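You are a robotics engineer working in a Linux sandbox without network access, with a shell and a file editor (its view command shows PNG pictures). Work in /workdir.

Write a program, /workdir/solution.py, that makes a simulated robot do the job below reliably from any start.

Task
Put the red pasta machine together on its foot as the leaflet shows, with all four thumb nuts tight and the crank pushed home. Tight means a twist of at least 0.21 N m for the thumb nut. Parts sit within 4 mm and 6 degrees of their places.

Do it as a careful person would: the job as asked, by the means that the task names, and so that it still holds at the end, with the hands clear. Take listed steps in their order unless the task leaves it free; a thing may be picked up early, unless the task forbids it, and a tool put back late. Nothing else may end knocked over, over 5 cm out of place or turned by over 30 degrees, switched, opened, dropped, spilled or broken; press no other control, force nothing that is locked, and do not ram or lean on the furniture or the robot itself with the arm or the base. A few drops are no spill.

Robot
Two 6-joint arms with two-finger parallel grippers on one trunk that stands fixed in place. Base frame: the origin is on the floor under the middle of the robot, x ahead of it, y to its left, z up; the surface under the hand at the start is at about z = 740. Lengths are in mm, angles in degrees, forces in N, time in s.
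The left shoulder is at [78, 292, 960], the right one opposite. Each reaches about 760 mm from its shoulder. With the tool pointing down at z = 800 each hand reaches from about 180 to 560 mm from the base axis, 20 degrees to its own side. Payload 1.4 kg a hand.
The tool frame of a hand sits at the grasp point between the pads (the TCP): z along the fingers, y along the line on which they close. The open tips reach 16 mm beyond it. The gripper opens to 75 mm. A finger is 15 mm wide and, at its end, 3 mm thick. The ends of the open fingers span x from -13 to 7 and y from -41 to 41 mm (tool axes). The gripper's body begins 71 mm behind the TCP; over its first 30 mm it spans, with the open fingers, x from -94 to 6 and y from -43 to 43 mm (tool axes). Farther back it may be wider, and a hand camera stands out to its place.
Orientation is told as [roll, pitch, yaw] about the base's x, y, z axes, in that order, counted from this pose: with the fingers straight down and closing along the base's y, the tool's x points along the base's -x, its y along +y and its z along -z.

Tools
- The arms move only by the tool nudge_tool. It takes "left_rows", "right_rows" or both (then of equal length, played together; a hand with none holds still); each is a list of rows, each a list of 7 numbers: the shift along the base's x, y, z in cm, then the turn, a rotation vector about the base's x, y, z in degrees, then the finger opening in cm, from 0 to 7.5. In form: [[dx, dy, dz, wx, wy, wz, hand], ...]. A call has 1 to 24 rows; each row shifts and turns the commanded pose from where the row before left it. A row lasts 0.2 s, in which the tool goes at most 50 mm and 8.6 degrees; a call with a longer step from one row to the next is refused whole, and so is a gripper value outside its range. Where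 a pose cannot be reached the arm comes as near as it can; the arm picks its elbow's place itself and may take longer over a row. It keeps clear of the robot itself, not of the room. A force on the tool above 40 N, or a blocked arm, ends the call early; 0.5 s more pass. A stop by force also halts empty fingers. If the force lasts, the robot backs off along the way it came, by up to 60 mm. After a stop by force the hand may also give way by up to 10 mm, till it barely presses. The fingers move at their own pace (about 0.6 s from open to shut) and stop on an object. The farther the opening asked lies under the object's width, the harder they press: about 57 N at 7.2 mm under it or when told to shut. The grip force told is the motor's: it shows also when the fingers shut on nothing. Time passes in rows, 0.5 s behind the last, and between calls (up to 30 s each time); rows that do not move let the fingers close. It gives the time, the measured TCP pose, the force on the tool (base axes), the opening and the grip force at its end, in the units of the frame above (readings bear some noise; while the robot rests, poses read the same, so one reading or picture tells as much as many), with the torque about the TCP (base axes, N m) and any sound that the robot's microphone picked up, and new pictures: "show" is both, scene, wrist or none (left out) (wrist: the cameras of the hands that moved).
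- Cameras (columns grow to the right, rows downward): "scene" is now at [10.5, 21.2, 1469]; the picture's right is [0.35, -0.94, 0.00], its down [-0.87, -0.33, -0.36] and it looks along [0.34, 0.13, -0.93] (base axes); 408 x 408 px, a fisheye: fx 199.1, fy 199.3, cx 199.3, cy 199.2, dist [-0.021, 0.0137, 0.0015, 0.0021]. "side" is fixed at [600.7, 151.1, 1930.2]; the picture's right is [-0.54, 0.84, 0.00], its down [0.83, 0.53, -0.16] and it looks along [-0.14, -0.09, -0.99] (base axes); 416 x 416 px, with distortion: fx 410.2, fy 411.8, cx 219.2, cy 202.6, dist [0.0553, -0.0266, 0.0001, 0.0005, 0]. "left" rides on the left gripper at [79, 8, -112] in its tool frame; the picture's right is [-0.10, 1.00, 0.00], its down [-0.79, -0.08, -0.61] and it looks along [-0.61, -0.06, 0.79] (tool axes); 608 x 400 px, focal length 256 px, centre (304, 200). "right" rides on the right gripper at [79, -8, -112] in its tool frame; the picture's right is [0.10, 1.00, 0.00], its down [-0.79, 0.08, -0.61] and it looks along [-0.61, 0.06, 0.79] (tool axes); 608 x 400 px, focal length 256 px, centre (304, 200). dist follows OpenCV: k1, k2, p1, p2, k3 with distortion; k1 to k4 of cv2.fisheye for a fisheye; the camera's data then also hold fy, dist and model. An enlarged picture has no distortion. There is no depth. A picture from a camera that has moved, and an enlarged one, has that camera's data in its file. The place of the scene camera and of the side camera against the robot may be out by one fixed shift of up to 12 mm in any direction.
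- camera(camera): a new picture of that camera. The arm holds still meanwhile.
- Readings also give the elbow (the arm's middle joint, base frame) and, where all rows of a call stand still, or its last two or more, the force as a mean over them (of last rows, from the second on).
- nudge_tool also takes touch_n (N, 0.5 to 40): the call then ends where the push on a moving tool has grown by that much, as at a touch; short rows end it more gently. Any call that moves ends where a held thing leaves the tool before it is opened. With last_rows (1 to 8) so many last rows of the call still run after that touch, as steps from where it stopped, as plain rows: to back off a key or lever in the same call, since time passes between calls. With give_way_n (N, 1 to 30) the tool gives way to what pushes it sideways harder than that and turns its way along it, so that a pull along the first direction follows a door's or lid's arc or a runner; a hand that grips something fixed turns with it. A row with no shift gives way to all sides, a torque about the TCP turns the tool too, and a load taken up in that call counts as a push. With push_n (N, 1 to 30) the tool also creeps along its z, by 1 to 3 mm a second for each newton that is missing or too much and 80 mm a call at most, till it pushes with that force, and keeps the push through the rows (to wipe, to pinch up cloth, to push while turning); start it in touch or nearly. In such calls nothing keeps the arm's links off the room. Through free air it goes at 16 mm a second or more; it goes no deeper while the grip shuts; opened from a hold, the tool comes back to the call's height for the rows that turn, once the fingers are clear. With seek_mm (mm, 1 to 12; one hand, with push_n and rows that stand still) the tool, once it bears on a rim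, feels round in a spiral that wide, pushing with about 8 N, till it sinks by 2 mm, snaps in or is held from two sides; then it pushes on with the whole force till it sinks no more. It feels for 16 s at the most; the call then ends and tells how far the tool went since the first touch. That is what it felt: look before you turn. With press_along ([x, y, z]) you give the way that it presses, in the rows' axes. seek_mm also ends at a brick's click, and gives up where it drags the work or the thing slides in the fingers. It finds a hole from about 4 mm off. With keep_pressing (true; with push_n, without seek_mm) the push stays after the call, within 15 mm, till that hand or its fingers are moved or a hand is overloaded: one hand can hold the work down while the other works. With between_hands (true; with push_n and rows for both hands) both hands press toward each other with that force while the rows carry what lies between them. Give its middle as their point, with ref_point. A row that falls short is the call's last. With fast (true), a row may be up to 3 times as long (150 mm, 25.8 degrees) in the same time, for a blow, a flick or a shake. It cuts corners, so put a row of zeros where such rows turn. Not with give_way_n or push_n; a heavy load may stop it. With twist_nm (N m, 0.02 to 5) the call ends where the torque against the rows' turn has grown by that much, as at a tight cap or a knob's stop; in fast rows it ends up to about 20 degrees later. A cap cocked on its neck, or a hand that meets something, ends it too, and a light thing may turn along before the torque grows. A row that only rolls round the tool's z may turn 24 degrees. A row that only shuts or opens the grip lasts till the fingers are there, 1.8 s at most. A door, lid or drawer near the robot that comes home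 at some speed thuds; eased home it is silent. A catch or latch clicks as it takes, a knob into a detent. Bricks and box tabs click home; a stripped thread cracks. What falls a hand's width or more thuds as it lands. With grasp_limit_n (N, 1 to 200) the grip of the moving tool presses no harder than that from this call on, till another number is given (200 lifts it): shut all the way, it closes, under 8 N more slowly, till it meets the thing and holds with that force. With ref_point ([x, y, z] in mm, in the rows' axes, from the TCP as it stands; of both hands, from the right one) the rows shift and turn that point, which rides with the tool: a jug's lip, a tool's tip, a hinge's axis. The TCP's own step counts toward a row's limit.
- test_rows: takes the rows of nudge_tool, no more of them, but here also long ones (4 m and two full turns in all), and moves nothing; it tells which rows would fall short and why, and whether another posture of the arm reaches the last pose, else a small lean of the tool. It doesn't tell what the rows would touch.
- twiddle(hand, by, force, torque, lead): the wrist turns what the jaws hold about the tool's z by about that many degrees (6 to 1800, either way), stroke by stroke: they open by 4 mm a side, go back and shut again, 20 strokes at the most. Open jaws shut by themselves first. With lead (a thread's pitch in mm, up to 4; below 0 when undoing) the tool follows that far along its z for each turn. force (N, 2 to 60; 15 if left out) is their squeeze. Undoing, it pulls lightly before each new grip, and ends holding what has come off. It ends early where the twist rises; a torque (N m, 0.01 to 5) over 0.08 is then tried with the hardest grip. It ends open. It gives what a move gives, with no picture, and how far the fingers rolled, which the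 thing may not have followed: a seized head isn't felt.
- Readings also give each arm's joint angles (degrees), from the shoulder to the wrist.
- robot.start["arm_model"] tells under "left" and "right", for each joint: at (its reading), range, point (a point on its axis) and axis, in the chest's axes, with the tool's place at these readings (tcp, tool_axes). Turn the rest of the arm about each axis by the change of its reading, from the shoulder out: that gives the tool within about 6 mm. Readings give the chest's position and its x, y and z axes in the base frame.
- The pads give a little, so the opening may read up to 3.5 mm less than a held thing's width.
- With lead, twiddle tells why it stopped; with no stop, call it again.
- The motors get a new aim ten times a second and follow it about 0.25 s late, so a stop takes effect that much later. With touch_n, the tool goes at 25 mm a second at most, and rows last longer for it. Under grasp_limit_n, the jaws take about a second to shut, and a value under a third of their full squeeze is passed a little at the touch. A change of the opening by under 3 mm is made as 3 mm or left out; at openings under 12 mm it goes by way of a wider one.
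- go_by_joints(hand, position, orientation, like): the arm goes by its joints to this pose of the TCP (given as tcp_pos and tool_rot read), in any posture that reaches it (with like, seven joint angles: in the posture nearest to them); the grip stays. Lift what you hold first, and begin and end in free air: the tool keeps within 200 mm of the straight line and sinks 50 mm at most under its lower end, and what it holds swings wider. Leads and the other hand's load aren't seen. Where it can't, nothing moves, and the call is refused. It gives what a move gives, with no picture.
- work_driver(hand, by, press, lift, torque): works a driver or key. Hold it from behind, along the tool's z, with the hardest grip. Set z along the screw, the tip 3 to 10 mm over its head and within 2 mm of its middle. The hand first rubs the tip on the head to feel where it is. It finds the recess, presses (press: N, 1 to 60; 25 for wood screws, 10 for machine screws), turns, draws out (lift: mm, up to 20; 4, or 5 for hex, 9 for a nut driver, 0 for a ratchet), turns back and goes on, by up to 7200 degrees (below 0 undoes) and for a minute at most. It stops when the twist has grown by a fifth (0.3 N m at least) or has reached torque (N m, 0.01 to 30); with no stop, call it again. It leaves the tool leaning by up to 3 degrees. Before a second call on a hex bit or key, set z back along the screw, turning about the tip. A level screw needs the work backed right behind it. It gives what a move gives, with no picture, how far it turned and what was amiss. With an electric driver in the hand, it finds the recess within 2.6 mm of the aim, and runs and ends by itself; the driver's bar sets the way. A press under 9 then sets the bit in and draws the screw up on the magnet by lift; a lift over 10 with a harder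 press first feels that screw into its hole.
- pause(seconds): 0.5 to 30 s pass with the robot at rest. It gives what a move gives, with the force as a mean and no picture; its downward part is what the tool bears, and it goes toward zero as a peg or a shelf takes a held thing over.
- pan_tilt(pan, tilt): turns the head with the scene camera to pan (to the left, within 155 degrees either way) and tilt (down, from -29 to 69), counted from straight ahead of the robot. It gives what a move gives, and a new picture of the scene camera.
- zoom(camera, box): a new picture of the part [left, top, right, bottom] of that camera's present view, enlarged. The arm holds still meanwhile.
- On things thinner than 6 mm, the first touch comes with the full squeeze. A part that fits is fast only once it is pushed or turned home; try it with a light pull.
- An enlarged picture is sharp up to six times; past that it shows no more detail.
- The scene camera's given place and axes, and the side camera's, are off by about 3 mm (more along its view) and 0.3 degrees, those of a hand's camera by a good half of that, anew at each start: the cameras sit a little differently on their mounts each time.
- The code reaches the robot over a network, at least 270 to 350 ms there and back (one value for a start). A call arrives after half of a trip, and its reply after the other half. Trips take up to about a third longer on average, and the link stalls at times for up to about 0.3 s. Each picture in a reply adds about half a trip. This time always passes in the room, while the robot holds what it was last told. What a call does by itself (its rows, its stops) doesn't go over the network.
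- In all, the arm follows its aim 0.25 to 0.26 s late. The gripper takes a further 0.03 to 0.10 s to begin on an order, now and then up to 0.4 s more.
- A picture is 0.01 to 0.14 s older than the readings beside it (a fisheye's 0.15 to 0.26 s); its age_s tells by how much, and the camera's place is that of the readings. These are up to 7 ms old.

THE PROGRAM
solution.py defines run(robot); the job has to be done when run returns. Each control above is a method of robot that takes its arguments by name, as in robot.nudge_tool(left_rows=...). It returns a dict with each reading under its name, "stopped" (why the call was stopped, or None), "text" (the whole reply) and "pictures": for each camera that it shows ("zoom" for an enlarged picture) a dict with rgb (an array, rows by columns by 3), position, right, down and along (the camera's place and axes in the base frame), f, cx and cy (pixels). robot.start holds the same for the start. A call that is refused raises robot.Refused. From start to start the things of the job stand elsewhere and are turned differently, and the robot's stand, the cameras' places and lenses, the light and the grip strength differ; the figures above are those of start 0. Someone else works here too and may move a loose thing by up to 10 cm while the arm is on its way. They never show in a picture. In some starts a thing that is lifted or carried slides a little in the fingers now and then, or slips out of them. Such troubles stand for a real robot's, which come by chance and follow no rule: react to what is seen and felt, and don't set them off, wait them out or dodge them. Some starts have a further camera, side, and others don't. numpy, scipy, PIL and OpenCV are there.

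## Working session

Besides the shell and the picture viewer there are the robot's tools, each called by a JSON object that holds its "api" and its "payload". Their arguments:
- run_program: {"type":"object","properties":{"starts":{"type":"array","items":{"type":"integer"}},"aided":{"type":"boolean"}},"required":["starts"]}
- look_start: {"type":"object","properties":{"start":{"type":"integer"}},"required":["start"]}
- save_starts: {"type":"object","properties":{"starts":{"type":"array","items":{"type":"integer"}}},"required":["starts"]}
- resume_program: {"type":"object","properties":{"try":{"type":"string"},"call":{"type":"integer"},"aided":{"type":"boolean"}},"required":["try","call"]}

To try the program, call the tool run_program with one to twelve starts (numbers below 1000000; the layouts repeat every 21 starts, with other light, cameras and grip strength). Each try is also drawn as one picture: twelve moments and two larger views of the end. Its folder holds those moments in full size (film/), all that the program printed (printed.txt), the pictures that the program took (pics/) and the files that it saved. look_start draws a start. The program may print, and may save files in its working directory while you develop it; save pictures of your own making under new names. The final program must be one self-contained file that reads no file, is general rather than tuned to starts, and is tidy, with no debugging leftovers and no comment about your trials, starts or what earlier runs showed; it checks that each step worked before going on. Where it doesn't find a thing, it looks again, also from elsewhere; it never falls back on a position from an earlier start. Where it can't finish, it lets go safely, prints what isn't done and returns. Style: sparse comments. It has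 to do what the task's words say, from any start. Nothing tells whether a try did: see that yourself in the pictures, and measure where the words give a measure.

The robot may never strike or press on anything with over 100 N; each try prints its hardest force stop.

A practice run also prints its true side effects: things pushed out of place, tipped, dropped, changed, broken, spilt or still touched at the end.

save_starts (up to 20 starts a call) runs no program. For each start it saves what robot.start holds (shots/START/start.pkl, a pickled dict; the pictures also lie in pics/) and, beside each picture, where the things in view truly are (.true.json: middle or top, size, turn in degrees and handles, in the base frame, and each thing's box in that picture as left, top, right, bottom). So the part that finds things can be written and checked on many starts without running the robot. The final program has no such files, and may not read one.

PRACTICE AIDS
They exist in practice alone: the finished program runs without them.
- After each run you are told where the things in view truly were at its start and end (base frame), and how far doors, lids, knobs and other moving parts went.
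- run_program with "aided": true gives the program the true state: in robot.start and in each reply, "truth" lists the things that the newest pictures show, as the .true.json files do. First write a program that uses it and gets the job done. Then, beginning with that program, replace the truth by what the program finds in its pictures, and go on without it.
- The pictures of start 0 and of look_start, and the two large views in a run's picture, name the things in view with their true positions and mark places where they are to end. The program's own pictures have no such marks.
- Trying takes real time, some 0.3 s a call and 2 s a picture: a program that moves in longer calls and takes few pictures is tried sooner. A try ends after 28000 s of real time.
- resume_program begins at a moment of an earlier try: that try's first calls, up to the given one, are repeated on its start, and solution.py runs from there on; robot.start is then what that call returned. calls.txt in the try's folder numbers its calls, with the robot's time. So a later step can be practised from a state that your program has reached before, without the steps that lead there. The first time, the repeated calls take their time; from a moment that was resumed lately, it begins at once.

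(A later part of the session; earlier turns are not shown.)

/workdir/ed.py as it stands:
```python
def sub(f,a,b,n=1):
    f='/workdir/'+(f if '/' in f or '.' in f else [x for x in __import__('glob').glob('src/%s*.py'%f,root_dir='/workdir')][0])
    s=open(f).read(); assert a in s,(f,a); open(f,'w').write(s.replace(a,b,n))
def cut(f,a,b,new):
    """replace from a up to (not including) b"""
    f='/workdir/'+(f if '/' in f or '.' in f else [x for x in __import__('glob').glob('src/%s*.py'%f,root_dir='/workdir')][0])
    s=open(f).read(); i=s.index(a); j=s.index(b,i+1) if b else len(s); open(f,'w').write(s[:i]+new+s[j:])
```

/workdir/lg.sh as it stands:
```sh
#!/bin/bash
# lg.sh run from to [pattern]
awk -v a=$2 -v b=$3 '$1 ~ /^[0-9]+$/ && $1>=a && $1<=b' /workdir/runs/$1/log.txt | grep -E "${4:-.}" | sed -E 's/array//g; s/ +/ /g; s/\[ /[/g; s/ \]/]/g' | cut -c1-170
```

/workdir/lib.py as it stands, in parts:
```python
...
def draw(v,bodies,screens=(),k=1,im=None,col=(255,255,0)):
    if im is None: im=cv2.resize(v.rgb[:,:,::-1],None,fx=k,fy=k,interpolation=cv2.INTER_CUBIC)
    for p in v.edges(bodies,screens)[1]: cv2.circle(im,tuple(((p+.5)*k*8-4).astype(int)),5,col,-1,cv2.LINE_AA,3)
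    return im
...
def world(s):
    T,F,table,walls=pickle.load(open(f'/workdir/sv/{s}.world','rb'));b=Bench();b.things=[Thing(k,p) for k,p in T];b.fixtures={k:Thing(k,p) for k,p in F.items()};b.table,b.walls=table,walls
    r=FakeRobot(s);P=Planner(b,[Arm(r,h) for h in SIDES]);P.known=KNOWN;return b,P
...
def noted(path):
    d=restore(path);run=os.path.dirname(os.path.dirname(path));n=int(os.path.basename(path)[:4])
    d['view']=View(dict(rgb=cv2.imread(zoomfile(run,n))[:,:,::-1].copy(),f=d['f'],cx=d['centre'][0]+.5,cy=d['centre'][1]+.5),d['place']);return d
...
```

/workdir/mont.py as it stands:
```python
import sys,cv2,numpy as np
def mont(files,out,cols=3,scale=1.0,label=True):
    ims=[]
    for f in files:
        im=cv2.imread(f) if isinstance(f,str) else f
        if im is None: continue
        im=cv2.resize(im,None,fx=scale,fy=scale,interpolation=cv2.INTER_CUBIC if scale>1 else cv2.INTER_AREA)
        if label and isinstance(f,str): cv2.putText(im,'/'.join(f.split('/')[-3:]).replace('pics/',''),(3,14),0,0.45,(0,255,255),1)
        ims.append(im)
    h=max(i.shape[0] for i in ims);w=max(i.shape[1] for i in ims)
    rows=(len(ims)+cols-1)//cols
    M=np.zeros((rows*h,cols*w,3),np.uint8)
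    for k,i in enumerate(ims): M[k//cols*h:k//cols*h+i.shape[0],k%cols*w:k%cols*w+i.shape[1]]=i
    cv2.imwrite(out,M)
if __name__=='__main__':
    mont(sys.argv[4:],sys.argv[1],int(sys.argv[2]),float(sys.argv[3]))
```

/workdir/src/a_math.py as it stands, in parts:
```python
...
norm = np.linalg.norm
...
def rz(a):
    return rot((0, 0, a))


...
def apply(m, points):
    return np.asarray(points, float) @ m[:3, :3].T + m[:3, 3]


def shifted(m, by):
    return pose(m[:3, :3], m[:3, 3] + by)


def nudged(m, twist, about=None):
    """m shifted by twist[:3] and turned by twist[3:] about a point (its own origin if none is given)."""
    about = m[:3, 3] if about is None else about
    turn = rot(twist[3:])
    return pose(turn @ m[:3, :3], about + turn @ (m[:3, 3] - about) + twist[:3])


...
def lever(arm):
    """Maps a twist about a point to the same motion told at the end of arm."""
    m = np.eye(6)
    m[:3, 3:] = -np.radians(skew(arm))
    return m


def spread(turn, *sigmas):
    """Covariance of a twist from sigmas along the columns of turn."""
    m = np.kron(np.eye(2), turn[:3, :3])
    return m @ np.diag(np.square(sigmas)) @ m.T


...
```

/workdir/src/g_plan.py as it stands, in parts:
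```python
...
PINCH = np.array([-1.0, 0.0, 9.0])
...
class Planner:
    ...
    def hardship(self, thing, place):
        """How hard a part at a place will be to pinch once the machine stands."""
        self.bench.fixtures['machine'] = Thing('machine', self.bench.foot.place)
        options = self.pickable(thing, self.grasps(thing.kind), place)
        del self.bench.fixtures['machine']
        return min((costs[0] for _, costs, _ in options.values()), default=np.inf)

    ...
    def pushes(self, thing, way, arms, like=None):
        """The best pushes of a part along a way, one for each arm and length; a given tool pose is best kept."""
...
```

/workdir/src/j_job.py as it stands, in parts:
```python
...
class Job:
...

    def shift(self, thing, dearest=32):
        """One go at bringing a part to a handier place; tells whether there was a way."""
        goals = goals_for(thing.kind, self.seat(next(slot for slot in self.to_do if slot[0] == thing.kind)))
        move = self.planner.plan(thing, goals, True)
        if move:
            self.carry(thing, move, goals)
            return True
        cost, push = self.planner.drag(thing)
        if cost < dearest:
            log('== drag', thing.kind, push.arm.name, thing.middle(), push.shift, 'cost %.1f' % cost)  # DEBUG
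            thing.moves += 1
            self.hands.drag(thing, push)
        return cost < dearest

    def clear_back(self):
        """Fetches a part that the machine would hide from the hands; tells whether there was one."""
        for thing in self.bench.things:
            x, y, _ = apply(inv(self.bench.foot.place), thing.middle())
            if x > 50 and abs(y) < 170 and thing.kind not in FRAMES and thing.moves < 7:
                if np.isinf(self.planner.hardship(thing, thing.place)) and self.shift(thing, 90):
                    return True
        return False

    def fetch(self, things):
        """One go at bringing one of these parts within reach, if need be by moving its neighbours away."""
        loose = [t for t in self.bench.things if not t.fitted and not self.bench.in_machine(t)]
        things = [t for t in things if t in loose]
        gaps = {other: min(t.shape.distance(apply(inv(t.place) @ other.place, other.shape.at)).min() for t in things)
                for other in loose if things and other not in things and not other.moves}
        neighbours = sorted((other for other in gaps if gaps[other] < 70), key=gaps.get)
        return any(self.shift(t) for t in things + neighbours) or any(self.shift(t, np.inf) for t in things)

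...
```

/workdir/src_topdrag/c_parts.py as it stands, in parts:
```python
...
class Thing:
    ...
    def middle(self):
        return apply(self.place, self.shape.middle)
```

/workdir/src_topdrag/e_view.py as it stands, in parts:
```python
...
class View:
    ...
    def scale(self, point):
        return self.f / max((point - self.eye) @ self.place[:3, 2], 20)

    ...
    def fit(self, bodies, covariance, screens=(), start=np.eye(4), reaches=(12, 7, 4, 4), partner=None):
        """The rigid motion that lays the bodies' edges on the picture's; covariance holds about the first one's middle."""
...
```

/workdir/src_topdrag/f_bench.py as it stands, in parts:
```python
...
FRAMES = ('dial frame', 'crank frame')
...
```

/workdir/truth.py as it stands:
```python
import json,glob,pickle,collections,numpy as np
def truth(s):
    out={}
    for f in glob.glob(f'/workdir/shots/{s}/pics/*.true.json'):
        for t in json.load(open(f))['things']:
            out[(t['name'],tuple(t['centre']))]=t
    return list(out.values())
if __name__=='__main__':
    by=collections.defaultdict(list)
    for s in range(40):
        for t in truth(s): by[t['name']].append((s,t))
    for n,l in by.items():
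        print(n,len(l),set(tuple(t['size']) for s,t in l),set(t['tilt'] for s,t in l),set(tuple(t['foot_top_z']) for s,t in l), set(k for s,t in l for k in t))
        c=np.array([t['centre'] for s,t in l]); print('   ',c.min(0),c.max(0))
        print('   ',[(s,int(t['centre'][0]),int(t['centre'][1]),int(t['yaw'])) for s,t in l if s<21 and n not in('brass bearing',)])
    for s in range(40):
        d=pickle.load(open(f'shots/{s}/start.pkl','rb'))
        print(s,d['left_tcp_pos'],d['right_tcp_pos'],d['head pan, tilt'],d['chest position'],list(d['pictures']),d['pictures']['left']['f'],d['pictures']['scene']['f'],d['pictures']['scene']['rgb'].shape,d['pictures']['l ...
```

View /workdir/v/f10.png

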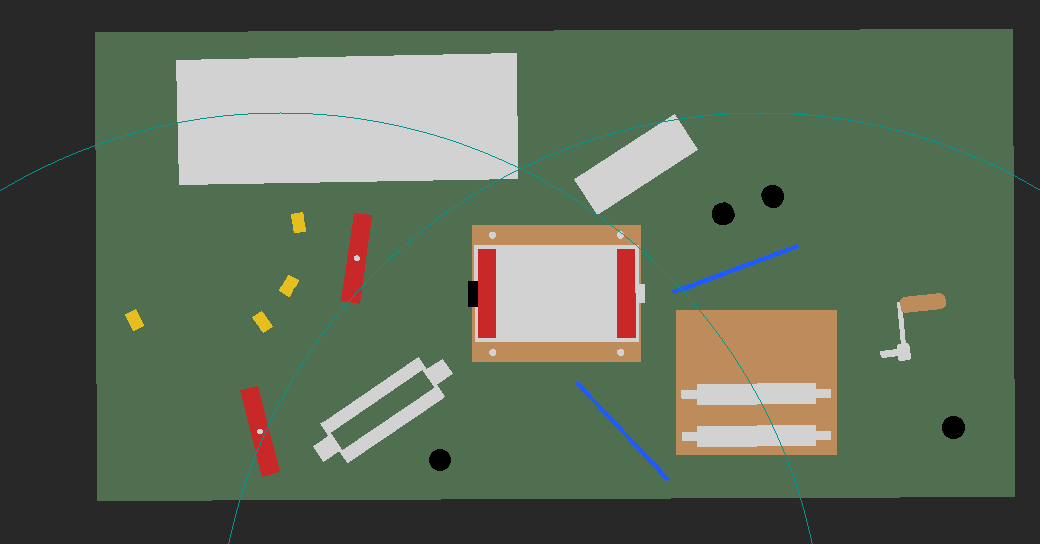

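```bash
cd /workdir && cat > t_l10.py <<'E'
from lib import *
b,P=world(10);t=[t for t in b.things if t.kind=='chute'][0];print(t.place,t.middle());b.things=[x for x in b.things if x.kind not in FRAMES]
p0=t.place
for dx in (0,-30,-60,-90):
    print(dx,[('%.0f'%P.hardship(t,shifted(p0,(dx,dy,0)))) for dy in (0,-30,-60,-90,-120,-150)])
for a in range(165,300,15): print(a,[(p.arm.name[0],int(p.cost),int(norm(p.shift)),int(p.width)) for p in P.pushes(t,rz(a)@X,P.arms)])
b.things=[t]
for dx in (0,-30,-60,-90):
    print(dx,[('%.0f'%P.hardship(t,shifted(p0,(dx,dy,0)))) for dy in (0,-30,-60,-90,-120,-150)])
for a in range(165,300,15): print(a,[(p.arm.name[0],int(p.cost),int(norm(p.shift)),int(p.width)) for p in P.pushes(t,rz(a)@X,P.arms)])
for a in (10,20,30,40,-10,-20,-30,-45): print(a,P.hardship(t,nudged(p0,(0,0,0,0,0,a),t.middle())))
E
export OMP_NUM_THREADS=1; python t_l10.py
```

```text
[[  -0.84    0.54   -0.01  674.52]
 [  -0.54   -0.84   -0.   -144.85]
 [  -0.01    0.      1.    740.01]
 [   0.      0.      0.      1.  ]] [ 674.39 -144.91  757.76]
0 ['inf', 'inf', 'inf', 'inf', 'inf', 'inf']
-30 ['inf', 'inf', 'inf', 'inf', 'inf', '7']
-60 ['inf', 'inf', 'inf', 'inf', '5', '3']
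-90 ['inf', 'inf', '10', '15', '6', '6']
165 []
180 []
195 []
210 []
225 [('r', 10, 15, 14)]
240 [('r', 9, 15, 14)]
255 [('r', 11, 15, 0), ('r', 14, 30, 14)]
270 [('r', 15, 15, 0), ('r', 17, 30, 0)]
285 [('r', 13, 15, 14), ('r', 15, 30, 14), ('r', 20, 50, 14)]
0 ['inf', 'inf', 'inf', 'inf', 'inf', 'inf']
-30 ['inf', 'inf', 'inf', 'inf', 'inf', '6']
-60 ['inf', 'inf', 'inf', 'inf', '5', '3']
-90 ['inf', 'inf', '10', '6', '4', '2']
165 []
180 []
195 []
210 []
225 [('r', 10, 15, 14)]
240 [('r', 9, 15, 14)]
255 [('r', 11, 15, 0), ('r', 14, 30, 14)]
270 [('r', 15, 15, 0), ('r', 17, 30, 0), ('r', 19, 50, 0), ('r', 20, 70, 0), ('r', 23, 95, 0), ('r', 25, 120, 0)]
285 [('r', 12, 15, 14), ('r', 14, 30, 14), ('r', 17, 50, 14)]
10 inf
20 inf
30 inf
40 inf
-10 inf
-20 inf
-30 inf
-45 inf
```

```bash
cd /workdir && python - <<'E'
from ed import *
sub('j_','def shift(self, thing, dearest=32):','def shift(self, thing, dearest=70):')
sub('j_','gaps[other] < 70','gaps[other] < 125')
sub('j_','thing.moves < 7:','thing.moves < 12:')
sub('j_','and self.shift(thing, 90):','and self.fetch([thing]):')
E
export OMP_NUM_THREADS=1 OPENBLAS_NUM_THREADS=1
(python t_fetch.py 10 16 8 0 12 7 18 > o1.txt 2>&1 &) ; cat runs/021_start*/printed.txt | cut -c1-150 | head; ./lg.sh 021_start30 593 740 | cut -c1-175 | grep -v "pulse\|anchor\|cpu" | head -120
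```

```text
<run_path>.Lost: the crank is gone
left 17 calls 510 sim 892 real 1485 cpu 87
<run_path>.Trouble: the nut does not go on
left 5 calls 1627 sim 3065 real 5683 cpu 167
<run_path>.Trouble: out of reach
left 5 calls 1033 sim 2210 real 3737 cpu 135
left 16 calls 228 sim 475 real 792 cpu 43
<run_path>.Trouble: the nut does not go on
left 4 calls 1751 sim 3347 real 7197 cpu 264
 593 1143 glance [-0.81 -0.25 1.31 0.02 -0.03 0.12] q 0.78 n 712
 593 1143 fix [-0.76 0.87 -0.13 0.13 -0.07 0.03] q 0.87 n 780
 593 1143 CHECKPOINT 8
 593 1143 == yoke right from [318.32 108.53 760.44] to [513.78 -183.65 850.] cost 4.5 final 1 rough 0 gap 9 lean 18 18 slant [0. 0. 0.] pinch [-0.93 0. 27.35] [0. 1. 0.]
 594 1147 reset moved [-0.04 0. -0.02 -0.01 -0.01 -0.02]
 595 1151 travel right 14 rows; miss [-0.22 -0.38 0.64 -0.19 -0.04 -0.42] [0.64 -2.71 0.07] bias [0.05 -0.22 -0.55 -0.16 0.04 0.]
 596 1151 spot [(([-2.49, 3.63, 4.83, 0.66, 0.25, 0.21]), 'agree 0.93 q 0.87 shown 1.00')]
 598 1154 spot [(([-0.38, 1.26, 0.37, 0.25, 0.04, 0.14]), 'agree 0.93 q 0.87 shown 1.00')]
 598 1154 at 14 miss in tool [-0.73 -1.68 0.57 0.3 -0.21 0.23]
 600 1158 at 0 miss in tool [-0.09 0.01 1.34 0.22 0.08 0.09]
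 601 1159 width 21.5 of 22
 603 1161 load [0.31 0.23 0.39 0.34 0.08 -0.03] q 0.84 n 1111
 603 1161 goal [0. 0. 0. 0. 0. 0.] lean 18
 605 1169 travel right 24 rows; miss [0.19 0.05 -0.74 0.81 0.17 0.13] [-0.77 0.96 2.85] bias [0.03 -0.27 -0.42 -0.22 -0.02 -0.03]
 606 1169 load [0.03 0.02 0.01 -0.28 0.28 0.] q 0.85 n 627
 608 1171 load [0.48 -0.58 -1.29 1.35 0.15 0.1] q 0.70 n 937
 608 1171 aim [3.17 1.94 2.79 1.12 0.76 -0.01] miss 2.8
 609 1173 aim [0.03 -1.01 2.1 0.34 1.4 -0.2] miss 1.3
 610 1175 aim [-0.27 0.67 2.01 0.62 1.47 -0.01] miss 1.2
 612 1177 load [0.36 -0.69 -1.06 -0.51 -0.31 0.06] q 0.68 n 953
 612 1177 aim [1.21 -0.37 1.54 0.08 1.67 -0.02] miss 1.3
 613 1179 aim [1.15 -0.2 1.61 0.19 1.71 0.3] miss 1.2
 614 1180 aim [-0.63 -0.48 1.82 0.14 2.03 0.1] miss 1.4
 616 1182 load [0.6 -0.26 -1.08 -0.78 -0.37 0.04] q 0.71 n 927
 616 1182 aim [1.96 -0.59 1.06 -0.73 1.82 0.02] miss 1.9
 617 1184 aim [0.46 -0.3 4.9 -0.48 1.75 -0.26] miss 1.4
 618 1187 sink 0 at [-1.47 -0.78 39.58 -0.62 2.13 -0.22] stop 37.5 [-0.7 -0.6 1.6]
 619 1193 sink 1 at [-5.25 -0.1 40.24 0.19 0.84 -0.04] stop 36.1 [1.6 0.5 0.8]
 621 1199 sink 2 at [2.79 1.6 41.53 0.36 -0.83 -0.05] stop 36.7 [-1.3 -0.1 0.]
 622 1199 load [1.18 -0.44 -0.55 -0.55 0.35 0.23] q 0.69 n 907
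 622 1199 ended at [4.45 1.15 41.98 -0.29 -0.17 0.07] aside 0.0
 624 1202 load [-1.4 -0.27 0.03 0.24 -0.34 0.02] q 0.69 n 934
 624 1202 aim [-0.31 0.43 3.17 -0.07 -0.09 0.06] miss 0.7
 625 1205 sink 0 at [-2.33 -0.24 41. -0.15 0.11 0.09] stop 37.5 [0.9 0.4 3.5]
 626 1211 sink 1 at [-2.13 -0.79 40.89 -0.16 0.16 0.] stop 37.5 [-0.5 0. 0.8]
 628 1217 sink 2 at [-0.52 1.5 41.34 0.1 -0.11 0.21] stop 37.4 [-1.2 0.4 0.1]
 629 1217 load [0.04 -0.42 -0.37 0.01 0.09 -0.03] q 0.71 n 945
 629 1217 ended at [-0.13 1.04 41.59 0.12 0.14 0.03] aside -0.0
 631 1220 load [-0.35 -0.15 -0.08 0.04 -0.14 0.07] q 0.68 n 941
 631 1220 aim [-1.08 0.56 2.43 0.02 0.36 0.2] miss 1.3
 632 1222 aim [1.96 0.77 2.72 -0.11 -0.29 -0.03] miss 1.4
 633 1223 aim [1.1 0.77 2.61 -0.14 -0.11 0.03] miss 0.8
 634 1223 load [-0.69 -0.19 -0.09 0.03 -0.12 -0.01] q 0.71 n 923
 634 1223 aim [1.05 -0.28 2.83 -0.18 -0.1 -0.09] miss 0.6
 635 1227 sink 0 at [-0.47 -1.17 41.33 -0.3 0.12 -0.13] stop 37.5 [0.4 0.3 3.6]
 636 1232 sink 1 at [-0.46 2.01 41.47 0.55 0.14 0.18] stop 37.8 [-1. 0.1 -1.2]
 637 1238 sink 2 at [-3.76 0.34 40.87 0.15 0.75 0.12] stop 38.0 [0. 0.7 1.1]
 638 1238 load [-0.67 -0.03 0.04 -0.52 -0.07 -0.01] q 0.69 n 965
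 638 1238 ended at [-4.59 1.38 41.26 -0.35 0.82 0.18] aside -0.0
 640 1240 load [0.61 -0.15 -0.54 0.64 -0.11 0.05] q 0.69 n 931
 640 1240 aim [-0.39 -0.04 2.3 0.45 0.3 0.04] miss 0.7
 641 1244 sink 0 at [-1.93 -1.25 40.59 0.37 0.59 -0.07] stop 37.5 [-1. 0.7 2.2]
 642 1249 sink 1 at [0.96 1.13 41.42 0.37 -0.22 0.15] stop 37.1 [1.5 1. 0.2]
 643 1255 sink 2 at [4.58 2.24 41.98 0.25 -1.09 0.22] stop 37.9 [-0.3 -0.5 0.7]
 644 1255 load [-0.48 -0.37 0.05 -0.58 0.12 -0.11] q 0.69 n 903
 644 1255 ended at [4.78 1.18 42.7 -0.29 -0.89 0.09] aside -0.0
 646 1257 load [0. 0.12 -0.15 0.46 0.02 0.04] q 0.69 n 922
 646 1257 aim [0.17 1.22 3.14 0.15 0.25 0.24] miss 1.0
 647 1259 aim [0.43 0.01 3.02 -0.14 0.17 -0.13] miss 0.3
 648 1262 sink 0 at [-1.47 -1.09 40.79 -0.24 0.6 -0.18] stop 37.5 [-1.9 -1.2 0.1]
 649 1268 sink 1 at [-4.81 1.19 40.56 0.25 0.96 0.17] stop 37.3 [0.9 -0.4 0.8]
 650 1274 sink 2 at [4.66 0.69 42.1 0.26 -1.03 -0.1] stop 37.1 [3.2 -0.2 3.]
 651 1274 load [-0.35 -0.37 -0.19 -0.58 -0.06 -0.07] q 0.69 n 902
 651 1274 ended at [4.65 1.12 42.56 -0.38 -0.95 -0.04] aside -0.0
 651 1274 TROUBLE the yoke does not go in
 653 1282 travel right 24 rows; miss [0.05 0.19 0.39 -0.71 0.01 -0.08] [-0.13 0.52 -3.15] bias [-0.01 -0.43 -0.39 -0.09 -0.03 -0.01]
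 654 1282 load [-4. -7.23 1.23 3.27 0.14 -0.29] q 0.83 n 1252
 655 1286 set down at [3.47 1.15 5.43 0.68 0.05 -0.29]
 657 1290 CHECKPOINT 8
 657 1290 == yoke right from [333.49 175.9 760.5] to [513.78 -183.65 850.] cost 5.1 final 1 rough 0 gap 9 lean 18 18 slant [0. 0. 0.] pinch [-30. 0. 24.5] [0. 1. 0.]
 658 1291 reset moved [0.02 -0.01 -0.01 0. 0.05 0.01]
 659 1293 travel right 3 rows; miss [0.04 -0.42 0.61 -0.58 -0.21 -0.01] [-0.67 0.85 1.05] bias [-0.02 -0.05 -0.84 0.29 0.02 -0.01]
 660 1293 spot [(([1.33, -0.01, 5.83, 0.68, 0.15, 0.11]), 'agree 0.93 q 0.87 shown 1.00')]
 662 1296 spot [(([1.12, 0.04, 0.48, 0.22, -0.03, -0.22]), 'agree 0.91 q 0.87 shown 1.00')]
 662 1296 at 14 miss in tool [-1.17 0.23 0.08 0.29 0.08 -0.15]
 663 1298 at 0 miss in tool [0.25 0.52 0.89 0.17 0.21 -0.11]
 664 1299 width 21.8 of 22
 666 1302 load [-0.01 0.28 0.5 0.24 0.19 0.04] q 0.85 n 1145
 666 1302 goal [0. 0. 0. 0. 0. 0.] lean 18
 668 1309 travel right 25 rows; miss [-0.18 0.08 -0.12 1.24 0.18 -0.] [-4.1 -3.11 -0.61] bias [0.02 -0.26 -0.57 -0.19 -0.02 -0.01]
 669 1309 load [-0.25 0.18 0.19 0.04 0.16 0.1] q 0.87 n 505
 671 1312 load [-1.16 -0.65 -0.62 0.1 -0.63 0.01] q 0.86 n 959
 671 1312 aim [0.51 -1.02 1.73 -0.05 1.44 0.15] miss 1.2
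 672 1314 aim [0.34 -0.58 1.51 0.33 1.56 0.06] miss 1.0
 673 1316 aim [0.37 0.08 1.91 0.46 1.54 0.21] miss 0.9
 674 1316 load [-0.66 -0.14 -0.42 0.52 -0.16 -0.02] q 0.74 n 941
 674 1316 aim [1.73 1.06 1.85 0.82 2.63 0.15] miss 2.0
 675 1318 aim [1.44 0.43 1.97 -0.64 2.28 -0.2] miss 1.6
 676 1319 aim [-0.41 0.12 1.52 -0.71 2.69 -0.15] miss 1.6
 678 1321 load [-1.35 -0.55 0.02 0.48 -0.02 0.09] q 0.70 n 935
 678 1321 aim [1.3 0.62 2.33 0.03 3.39 0.35] miss 2.0
 679 1323 aim [1.39 0.68 2.45 0.09 3.33 -0.03] miss 2.0
 680 1325 aim [0.92 -0.08 2.46 -0.11 3.41 -0.09] miss 1.9
 681 1328 sink 0 at [0.63 -1.15 42.59 -0.13 3.51 -0.2] stop 37.5 [-0.8 -0.2 2.6]
 682 1333 sink 1 at [-0.14 2.03 45.31 0.58 -0.27 0.24] stop 39.1 [0.8 0.1 1.4]
 684 1340 sink 2 at [4.36 1.23 40.48 -0.01 -0.65 0.04] stop 41.8 [1. -0.5 -2.2]
 685 1342 sink 0 at [4.71 1.04 37.01 0.14 -0.87 -0.] stop 37.5 [0.5 -0.2 -2.]
 686 1346 sink 0 at [5.83 1.59 22.74 0.19 -1.58 0.03] stop 9.0 [-0.6 0.1 6.8]
 687 1352 sink 1 at [5.82 0.97 23.1 0.18 -1.41 -0.1] stop 19.2 [-0.2 0.1 -0.6]
 689 1358 sink 2 at [5.97 0.98 23.22 0.2 -1.33 -0.1] stop 19.6 [0.8 0.9 -0.2]
 690 1358 load [-2.54 0.01 0.39 -0.36 0.47 -0.29] q 0.66 n 914
 690 1358 ended at [3.54 1.55 24.57 -0.43 0.3 -0.27] aside 0.0
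 692 1361 load [-1.63 -0.33 -0.04 0.08 -0.61 -0.02] q 0.69 n 925
 692 1361 aim [2.39 1.55 4.53 0.16 0.02 0.06] miss 1.8
 693 1363 aim [2.37 0.61 4.45 -0.02 0.02 -0.02] miss 1.4
 694 1365 aim [2.28 0.98 4.54 0.02 0.03 0.06] miss 1.5
 696 1367 load [-1.92 -0.18 0.53 -0.25 -0.08 -0.11] q 0.67 n 928
 696 1367 aim [1.95 0.84 5.33 -0.05 0.84 0.14] miss 1.2
 697 1369 aim [2.03 0.57 5.44 -0.09 0.78 -0.18] miss 1.2
 698 1372 sink 0 at [3.22 0.57 34.77 -0.14 0.8 -0.22] stop 37.5 [-0.7 0.3 -2.3]
 699 1375 sink 0 at [5.28 1.18 25.3 0.47 -1.64 -0.26] stop 6.8 [-0.4 1.8 7.8]
 700 1381 sink 1 at [5.14 1.14 26.03 0.36 -1.33 -0.24] stop 21.8 [-2. -1.2 -1.8]
 702 1388 sink 2 at [5.07 1.85 25.98 0.35 -1.3 -0.15] stop 22.5 [-0.4 -0.7 -1.1]
 703 1388 load [-3.34 0.09 -5.19 -0.36 -0.43 0.02] q 0.81 n 933
 703 1388 ended at [1.17 1.36 22.13 -0.34 -0.52 -0.31] aside -0.0
 705 1391 load [-1.19 -0.52 0.94 0.17 -2.61 -0.11] q 0.86 n 950
 705 1391 aim [2.36 1.92 6.26 0.36 -1.89 0.28] miss 2.0
 706 1393 aim [-2.79 0.43 4.6 -0.13 -0.88 0.27] miss 2.9
 707 1395 aim [0.55 0.58 5.56 -0.04 -1.62 -0.09] miss 0.6
 708 1395 load [-2.1 -0.04 -0. 0.14 -0.67 -0.11] q 0.85 n 950
```

```bash
cd /workdir && D=runs/021_start30/n; python mont.py v/a.png 3 1 $D/0606_load.jpg $D/0608_anchor.jpg $D/0608_load.jpg $D/0616_load.jpg $D/0629_load.jpg $D/0671_load.jpg $D/0678_load.jpg $D/0690_load.jpg $D/0705_load.jpg; ls $D | awk -F_ '$1>=603 && $1<=612' | grep jpg
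```

```text
0603_load.jpg
0606_anchor.jpg
0606_load.jpg
0608_anchor.jpg
0608_load.jpg
0612_anchor.jpg
0612_load.jpg
```

View /workdir/v/a.png

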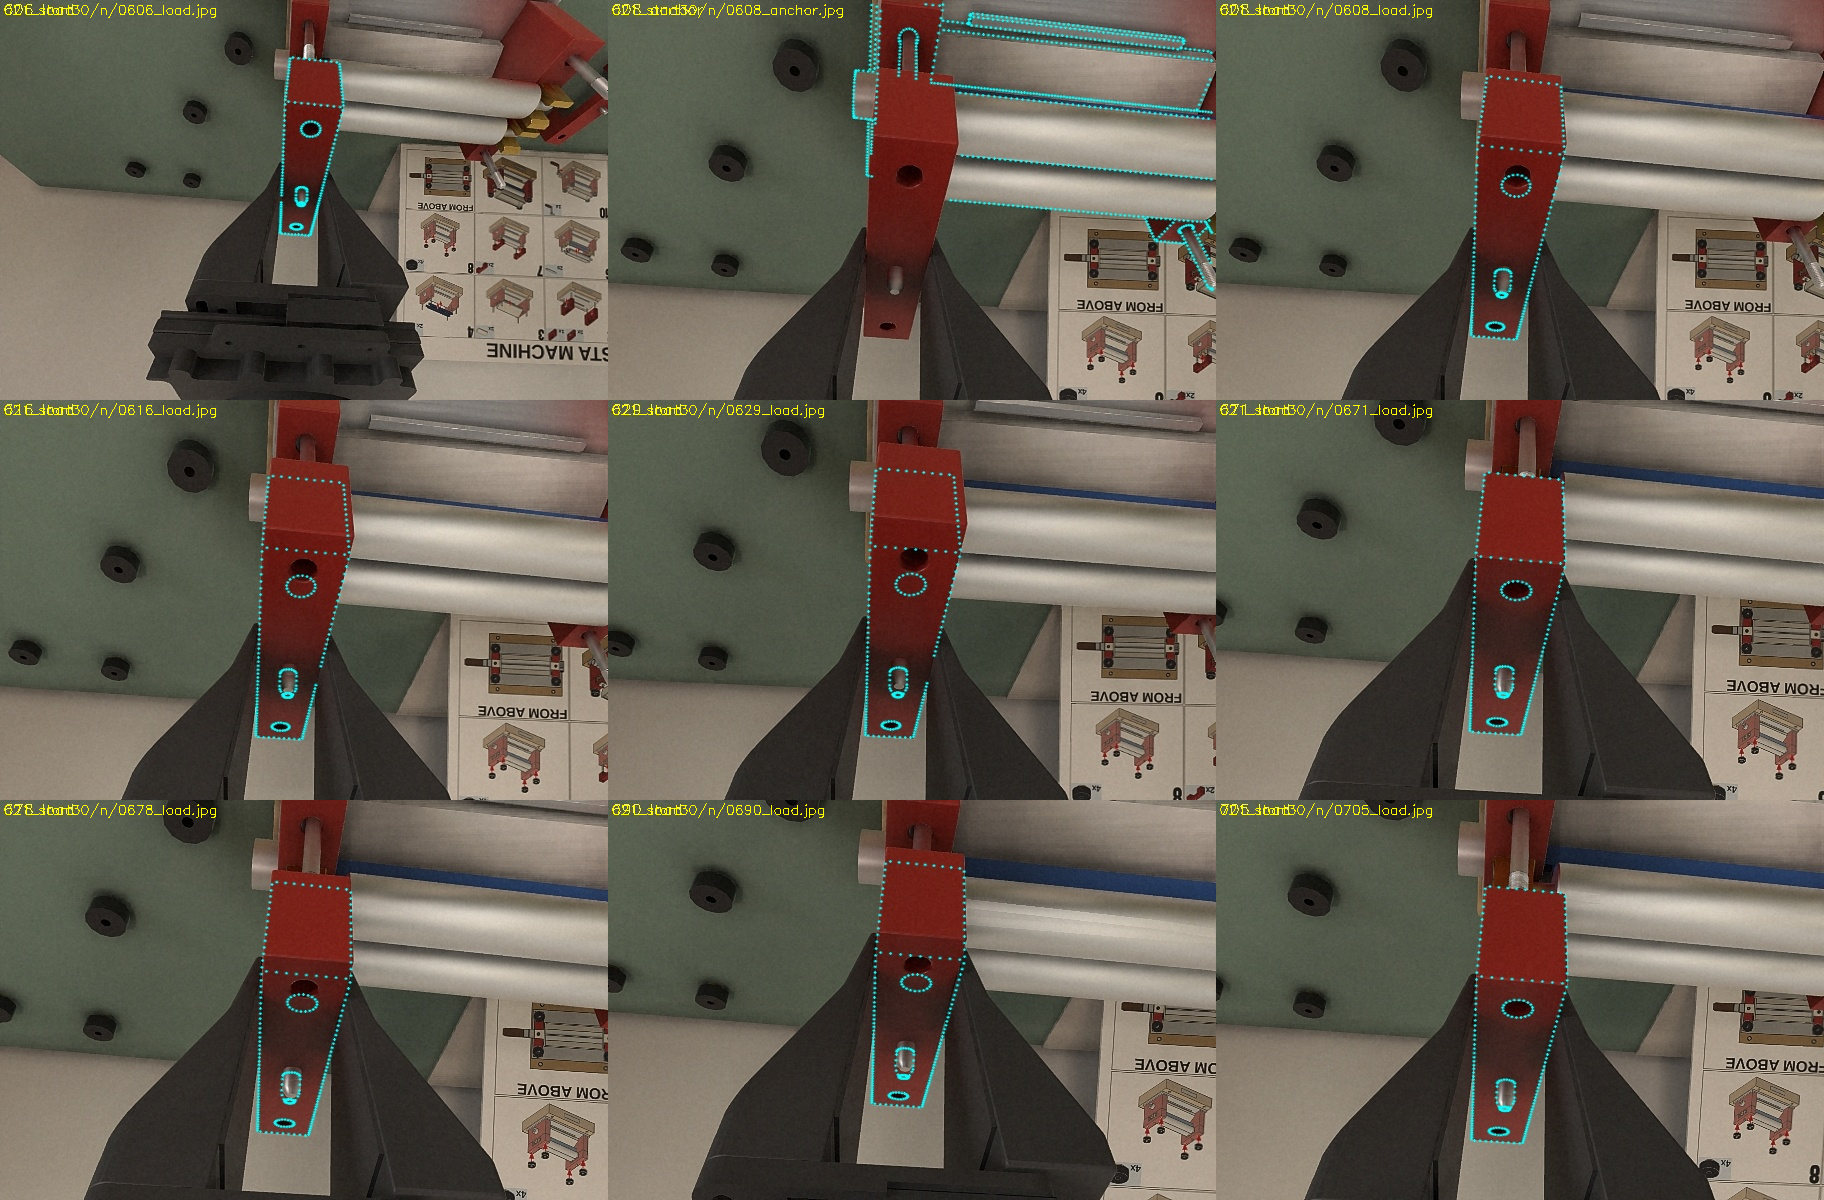

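```bash
cd /workdir && sed -n 1,175p src/e_view.py
```

```text
# ---------------------------------------------------------------- pictures

# Per material: log(R/G), log(B/G) and log brightness against the table's, each with its spread.
COLOURS = {GREEN: (0.01, 0.05, -0.01, 0.06, -0.15, 0.3), RED: (1.05, 0.25, -0.03, 0.1, -0.9, 0.45),
           BRASS: (0.3, 0.12, -0.65, 0.18, -0.3, 0.35), BLUE: (-0.25, 0.15, 0.55, 0.15, -0.6, 0.4),
           BLACK: (0.15, 0.06, 0.09, 0.06, -1.1, 0.3), WOOD: (0.4, 0.07, -0.2, 0.1, -0.15, 0.4),
           PALE: (0.15, 0.05, 0.07, 0.05, 0.3, 0.35)}


def to_pixels(picture, points):
    """Where points of the base frame lie in a picture as the robot gives it."""
    local = apply(inv(picture_place(picture)), points)
    off = norm(local[..., :2], axis=-1, keepdims=True) + 1e-9
    tangent = off / local[..., 2:]
    if picture.get('model') == 'fisheye':
        theta = np.arctan2(off, local[..., 2:])
        tangent = theta * np.polyval(np.r_[picture['dist'][::-1], 1], theta ** 2)
    return (picture['cx'], picture['cy']) + picture['f'] * tangent * local[..., :2] / off


def stitched(whole, tiles, f=1000):
    """One picture from enlarged parts of another, each brought to its exposure."""
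    corners = np.array([(np.array(c) - (t['cx'], t['cy'])) / t['f'] for t in tiles for c in (0, t['rgb'].shape[1::-1])])
    low = corners.min(0)
    size = tuple(((corners.max(0) - low) * f).astype(int))
    total = np.zeros((*size[::-1], 4), np.float32)
    for tile in tiles:
        view = View(tile, picture_place(whole))
        grid = np.mgrid[8:view.size[0]:12, 8:view.size[1]:12].reshape(2, -1).T
        at = to_pixels(whole, view.eye + 500 * view.rays(grid)).astype(int).clip(0, np.array(whole['rgb'].shape[1::-1]) - 1)
        gain = np.median((whole['rgb'][at[:, 1], at[:, 0]] + 1.0) / (view.rgb[grid[:, 1], grid[:, 0]] + 1.0), 0)
        weight = np.outer(*[np.minimum(np.arange(n), np.arange(n)[::-1]).clip(0, 20) ** 2 for n in view.size[::-1]])
        k = f / view.f
        total += cv2.warpAffine(np.float32(np.dstack([view.rgb * gain * weight[..., None], weight])),
                                np.c_[np.eye(2) * k, -view.centre * k - low * f - 0.5], size)
    rgb = (total[..., :3] / (total[..., 3:] + 1e-6)).clip(0, 255).astype(np.uint8)
    return {'rgb': rgb, 'f': f, 'cx': -low[0] * f, 'cy': -low[1] * f}


def depth_along(bodies, origin, rays):
    """How far each ray runs till it meets one of the bodies."""
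    depth = np.full(len(rays), np.inf)
    for shape, place in bodies:
        to = apply(place, shape.middle) - origin
        near = np.flatnonzero(to @ to - (rays @ to).clip(0) ** 2 < shape.radius ** 2)
        if len(near):
            depth[near] = np.minimum(depth[near], shape.cast(apply(inv(place), origin), rays[near] @ place[:3, :3])[0])
    return depth


class Fit:
    def __init__(self, motion, centre, information, quality, count):
        self.motion, self.centre, self.information, self.quality, self.count = motion, centre, information, quality, count
        self.twist = twist_at(motion, centre)


class View:
    """A picture without distortion, the place it was taken from, and balls that stand for the arms in its way."""

    def __init__(self, picture, place):
        self.place, self.f, self.rgb = place, picture['f'], picture['rgb']
        self.centre, self.size = np.array([picture['cx'], picture['cy']]) - 0.5, np.array(self.rgb.shape[1::-1])
        self.tone = cv2.GaussianBlur(np.sqrt(self.rgb.astype(np.float32) / 255), (0, 0), 0.7)
        self.like = self.hidden = None
        self.balls = np.zeros((0, 4))

    @property
    def eye(self):
        return self.place[:3, 3]

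    def pixels(self, points):
        local = (points - self.eye) @ self.place[:3, :3]
        return self.f * local[..., :2] / local[..., 2:].clip(5) + self.centre

    def rays(self, pixels):
        return unit(np.insert((np.asarray(pixels) - self.centre) / self.f, 2, 1, -1)) @ self.place[:3, :3].T

    def ground(self, pixels, z=TABLE_Z):
        rays = self.rays(pixels)
        return self.eye + rays * (z - self.eye[2]) / np.minimum(rays[..., 2:], -0.02)

    def inside(self, pixels, margin=3):
        return ((pixels > margin) & (pixels < self.size - 1 - margin)).all(-1)

    def scale(self, point):
        return self.f / max((point - self.eye) @ self.place[:3, 2], 20)

    def open_to(self, points, screens):
        """Which of the points nothing covers."""
        far, rays, to = norm(points - self.eye, axis=1), unit(points - self.eye), self.balls[:, :3] - self.eye
        along = rays @ to.T
        shaded = (np.sum(to * to, 1) - along ** 2 < self.balls[:, 3] ** 2) & (along < far[:, None])
        return ~shaded.any(1) & (depth_along(screens, self.eye, rays) > far - 0.6)

    def shows(self, body, screens):
        points = apply(body[1], body[0].at)
        return np.mean(self.inside(self.pixels(points)) & self.open_to(points, screens)) > 0.25

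    def edges(self, bodies, screens=()):
        """The points on the bodies' edges that can be seen: place, pixel, normal in the picture and length in pixels."""
        found = []
        for shape, place in bodies:
            to = apply(inv(place), self.eye) - shape.at
            a, b = np.sum(to * shape.n1, 1) > 0, np.sum(to * shape.n2, 1) > 0
            i = np.where(shape.crease, a | b, a != b)
            found.append(np.c_[apply(place, shape.at[i]), (shape.tangent * shape.length[:, None])[i] @ place[:3, :3].T])
        points, spans = np.hsplit(np.vstack(found), 2)
        pixels = self.pixels(points)
        along = self.pixels(points + spans) - pixels
        i = np.flatnonzero(self.inside(pixels) & (norm(along, axis=1) > 0.1))
        i = i[self.open_to(points[i], [*bodies, *screens])]
        return points[i], pixels[i], unit(along[i])[:, ::-1] * (1, -1), norm(along[i], axis=1)

    def steps_near(self, pixels, normals, reach):
        """The three strongest steps in colour across each edge point: how far off, and how sure."""
        across, tangents = np.arange(-reach - 1, reach + 2)[:, None], normals[:, None, ::-1] * (-1, 1)
        colour = 0
        for k in (-1.5, 0, 1.5):
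            at = (pixels[:, None] + normals[:, None] * across + k * tangents).astype(np.float32)
            colour = colour + cv2.remap(self.tone, at, None, cv2.INTER_LINEAR, borderMode=cv2.BORDER_REPLICATE) / 3
        g = norm(colour[:, 2:] - colour[:, :-2], axis=2)
        tops = np.where((g[:, 1:-1] > g[:, 2:]) & (g[:, 1:-1] >= g[:, :-2]), g[:, 1:-1], 0)
        j = np.argsort(-tops, 1)[:, :3]
        a, b, c, top = (np.take_along_axis(m, j + k, 1) for m, k in ((g, 0), (g, 1), (g, 2), (tops, 0)))
        return j + 1 - reach + np.clip(0.5 * (a - c) / (a - 2 * b + c - 1e-9), -0.5, 0.5), top ** 2 / (top ** 2 + 0.03 ** 2)

    def measure(self, bodies, screens, pivot, reach):
        """Per edge point: the steps near it, how it shifts with a twist about pivot, and its length in pixels."""
        points, pixels, normals, lengths = self.edges(bodies, screens)
        if len(points) < 6:
            return np.zeros((0, 13))
        local = apply(inv(self.place), points)
        slope = np.c_[normals, -np.sum(normals * local[:, :2], 1) / local[:, 2]] * self.f / local[:, 2:] @ self.place[:3, :3].T
        return np.c_[(*self.steps_near(pixels, normals, reach), slope, np.radians(np.cross(points - pivot, slope)), lengths)]

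    def fit(self, bodies, covariance, screens=(), start=np.eye(4), reaches=(12, 7, 4, 4), partner=None):
        """The rigid motion that lays the bodies' edges on the picture's; covariance holds about the first one's middle."""
        centre = apply(bodies[0][1], bodies[0][0].middle)
        prior, motion, views = np.linalg.inv(covariance), start, [self] + [partner] * bool(partner)
        for reach in reaches:
            pivot = apply(motion, centre)
            found = [view.measure([(s, motion @ p) for s, p in bodies], screens, pivot, reach) for view in views]
            off, sure, slope, lengths = np.hsplit(np.vstack(found), (3, 6, 12))
            if not len(off):
                return Fit(motion, centre, np.zeros((6, 6)), 0.0, 0)
            so_far, step, share = np.r_[pivot - centre, rotvec(motion)], np.zeros(6), np.minimum(lengths[:, 0] / 8, 1)
            for sigma in np.geomspace(reach / 2, max(0.8, reach / 6), 6):
                weights = sure * np.exp(-0.5 * ((off - (slope @ step)[:, None]) / sigma) ** 2)
                weights /= weights.sum(1, keepdims=True) + 0.1
                information = slope.T @ (slope * (weights.sum(1) * share)[:, None]) / sigma ** 2
                pull = slope.T @ (np.sum(weights * off, 1) * share) / sigma ** 2
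                step = np.linalg.solve(information + prior, pull - prior @ so_far)
            motion = nudged(motion, step, pivot)
        lengths = np.concatenate([rows[:, 12] * (self.scale(centre) / view.scale(centre)) ** 0.7 for rows, view in zip(found, views)])
        return Fit(motion, centre, information, np.average(weights.sum(1), weights=lengths), lengths.sum())

    def colour_fit(self, body, screens):
        """How much of a body shows its colours, less what doesn't (mm2)."""
        shape, place = body
        pixels = self.pixels(apply(place, shape.corners))
        low, high = pixels.min(0).clip(0, self.size - 1), pixels.max(0).clip(0, self.size - 1)
        step = max(1.0, np.sqrt(np.prod(high - low) / 2500))
        pixels = np.mgrid[low[0]:high[0]:step, low[1]:high[1]:step].reshape(2, -1).T
        rays = self.rays(pixels)
        depth, material = shape.cast(apply(inv(place), self.eye), rays @ place[:3, :3])
        i = np.flatnonzero(np.isfinite(depth))
        i = i[self.open_to(self.eye + rays[i] * depth[i, None], screens)]
        x, y = np.int32(pixels[i] + 0.5).T
        area = (step / self.scale(apply(place, shape.middle))) ** 2
        return area * sum(self.like[m][y, x][material[i] == m].sum() for m in shape.materials)

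    def classify(self):
        """Works out, per material, how well each pixel shows it: from -1 to 1."""
```

```bash
cd /workdir && cat > t_yoke.py <<'E'
from lib import *
ims=[]
for n in (608,612,674):
    d=noted('runs/021_start30/n/%04d_load.pk'%n);v=d['view'];(sh,pl),=d['bodies'];sc=d['screens']
    tool=sc[2][1];pinch=apply(tool,PINCH);reach=lever(apply(pl,sh.middle)-pinch);doubt=reach@spread(tool,2.5,1.2,2.5,1.5,4,1.5)@reach.T
    print(n,'scale',v.scale(pinch))
    for R in ((4,),(4,4,4),(5,4,4,4),(8,5,5,4),(12,8,5,4),(18,12,5,4)):
        f=v.fit([(sh,pl)],doubt,sc,reaches=R);print('  ',R,f.twist,'%.2f'%f.quality)
    im=draw(v,[(sh,pl)],sc,k=2);ims.append(im[:,380:800])
cv2.imwrite('v/a.png',np.hstack(ims))
E
export OMP_NUM_THREADS=1; python t_yoke.py
```

```text
608 scale 2.7015414177309562
   (4,) [-0.6  -0.62  0.03  0.23  0.96 -0.03] 0.63
   (4, 4, 4) [ 0.42 -0.6  -1.12  1.33  0.34  0.08] 0.71
   (5, 4, 4, 4) [ 0.51 -0.58 -1.21  1.38  0.27  0.11] 0.70
   (8, 5, 5, 4) [ 0.48 -0.58 -1.29  1.35  0.15  0.1 ] 0.70
   (12, 8, 5, 4) [-1.89 -0.74 -0.99  0.63 -0.81 -0.01] 0.85
   (18, 12, 5, 4) [-1.89 -0.74 -1.02  0.61 -0.89 -0.01] 0.85
612 scale 2.784550561143938
   (4,) [ 0.26 -0.23 -0.84  1.61 -0.12 -0.1 ] 0.61
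   (4, 4, 4) [ 1.14 -0.08 -1.57  2.58 -0.53 -0.1 ] 0.69
   (5, 4, 4, 4) [ 0.45 -0.74 -1.13 -0.95 -0.34  0.08] 0.70
   (8, 5, 5, 4) [ 0.36 -0.69 -1.06 -0.51 -0.31  0.06] 0.68
   (12, 8, 5, 4) [ 1.82 -0.75 -1.46 -1.17  0.14  0.13] 0.67
   (18, 12, 5, 4) [-3.62 -0.73 -0.07 -0.49 -1.42 -0.09] 0.83
674 scale 3.3805020302869755
   (4,) [-0.57 -0.14 -0.2   0.51  0.17 -0.01] 0.73
   (4, 4, 4) [-0.63 -0.14 -0.42  0.5  -0.17 -0.02] 0.74
   (5, 4, 4, 4) [-0.87 -0.15 -0.38  0.44 -0.21 -0.02] 0.74
   (8, 5, 5, 4) [-1.   -0.16 -0.32  0.41 -0.2  -0.02] 0.73
   (12, 8, 5, 4) [-2.59 -0.24 -0.41  0.09 -1.21 -0.05] 0.86
   (18, 12, 5, 4) [-2.61 -0.24 -0.39  0.08 -1.2  -0.05] 0.86
```

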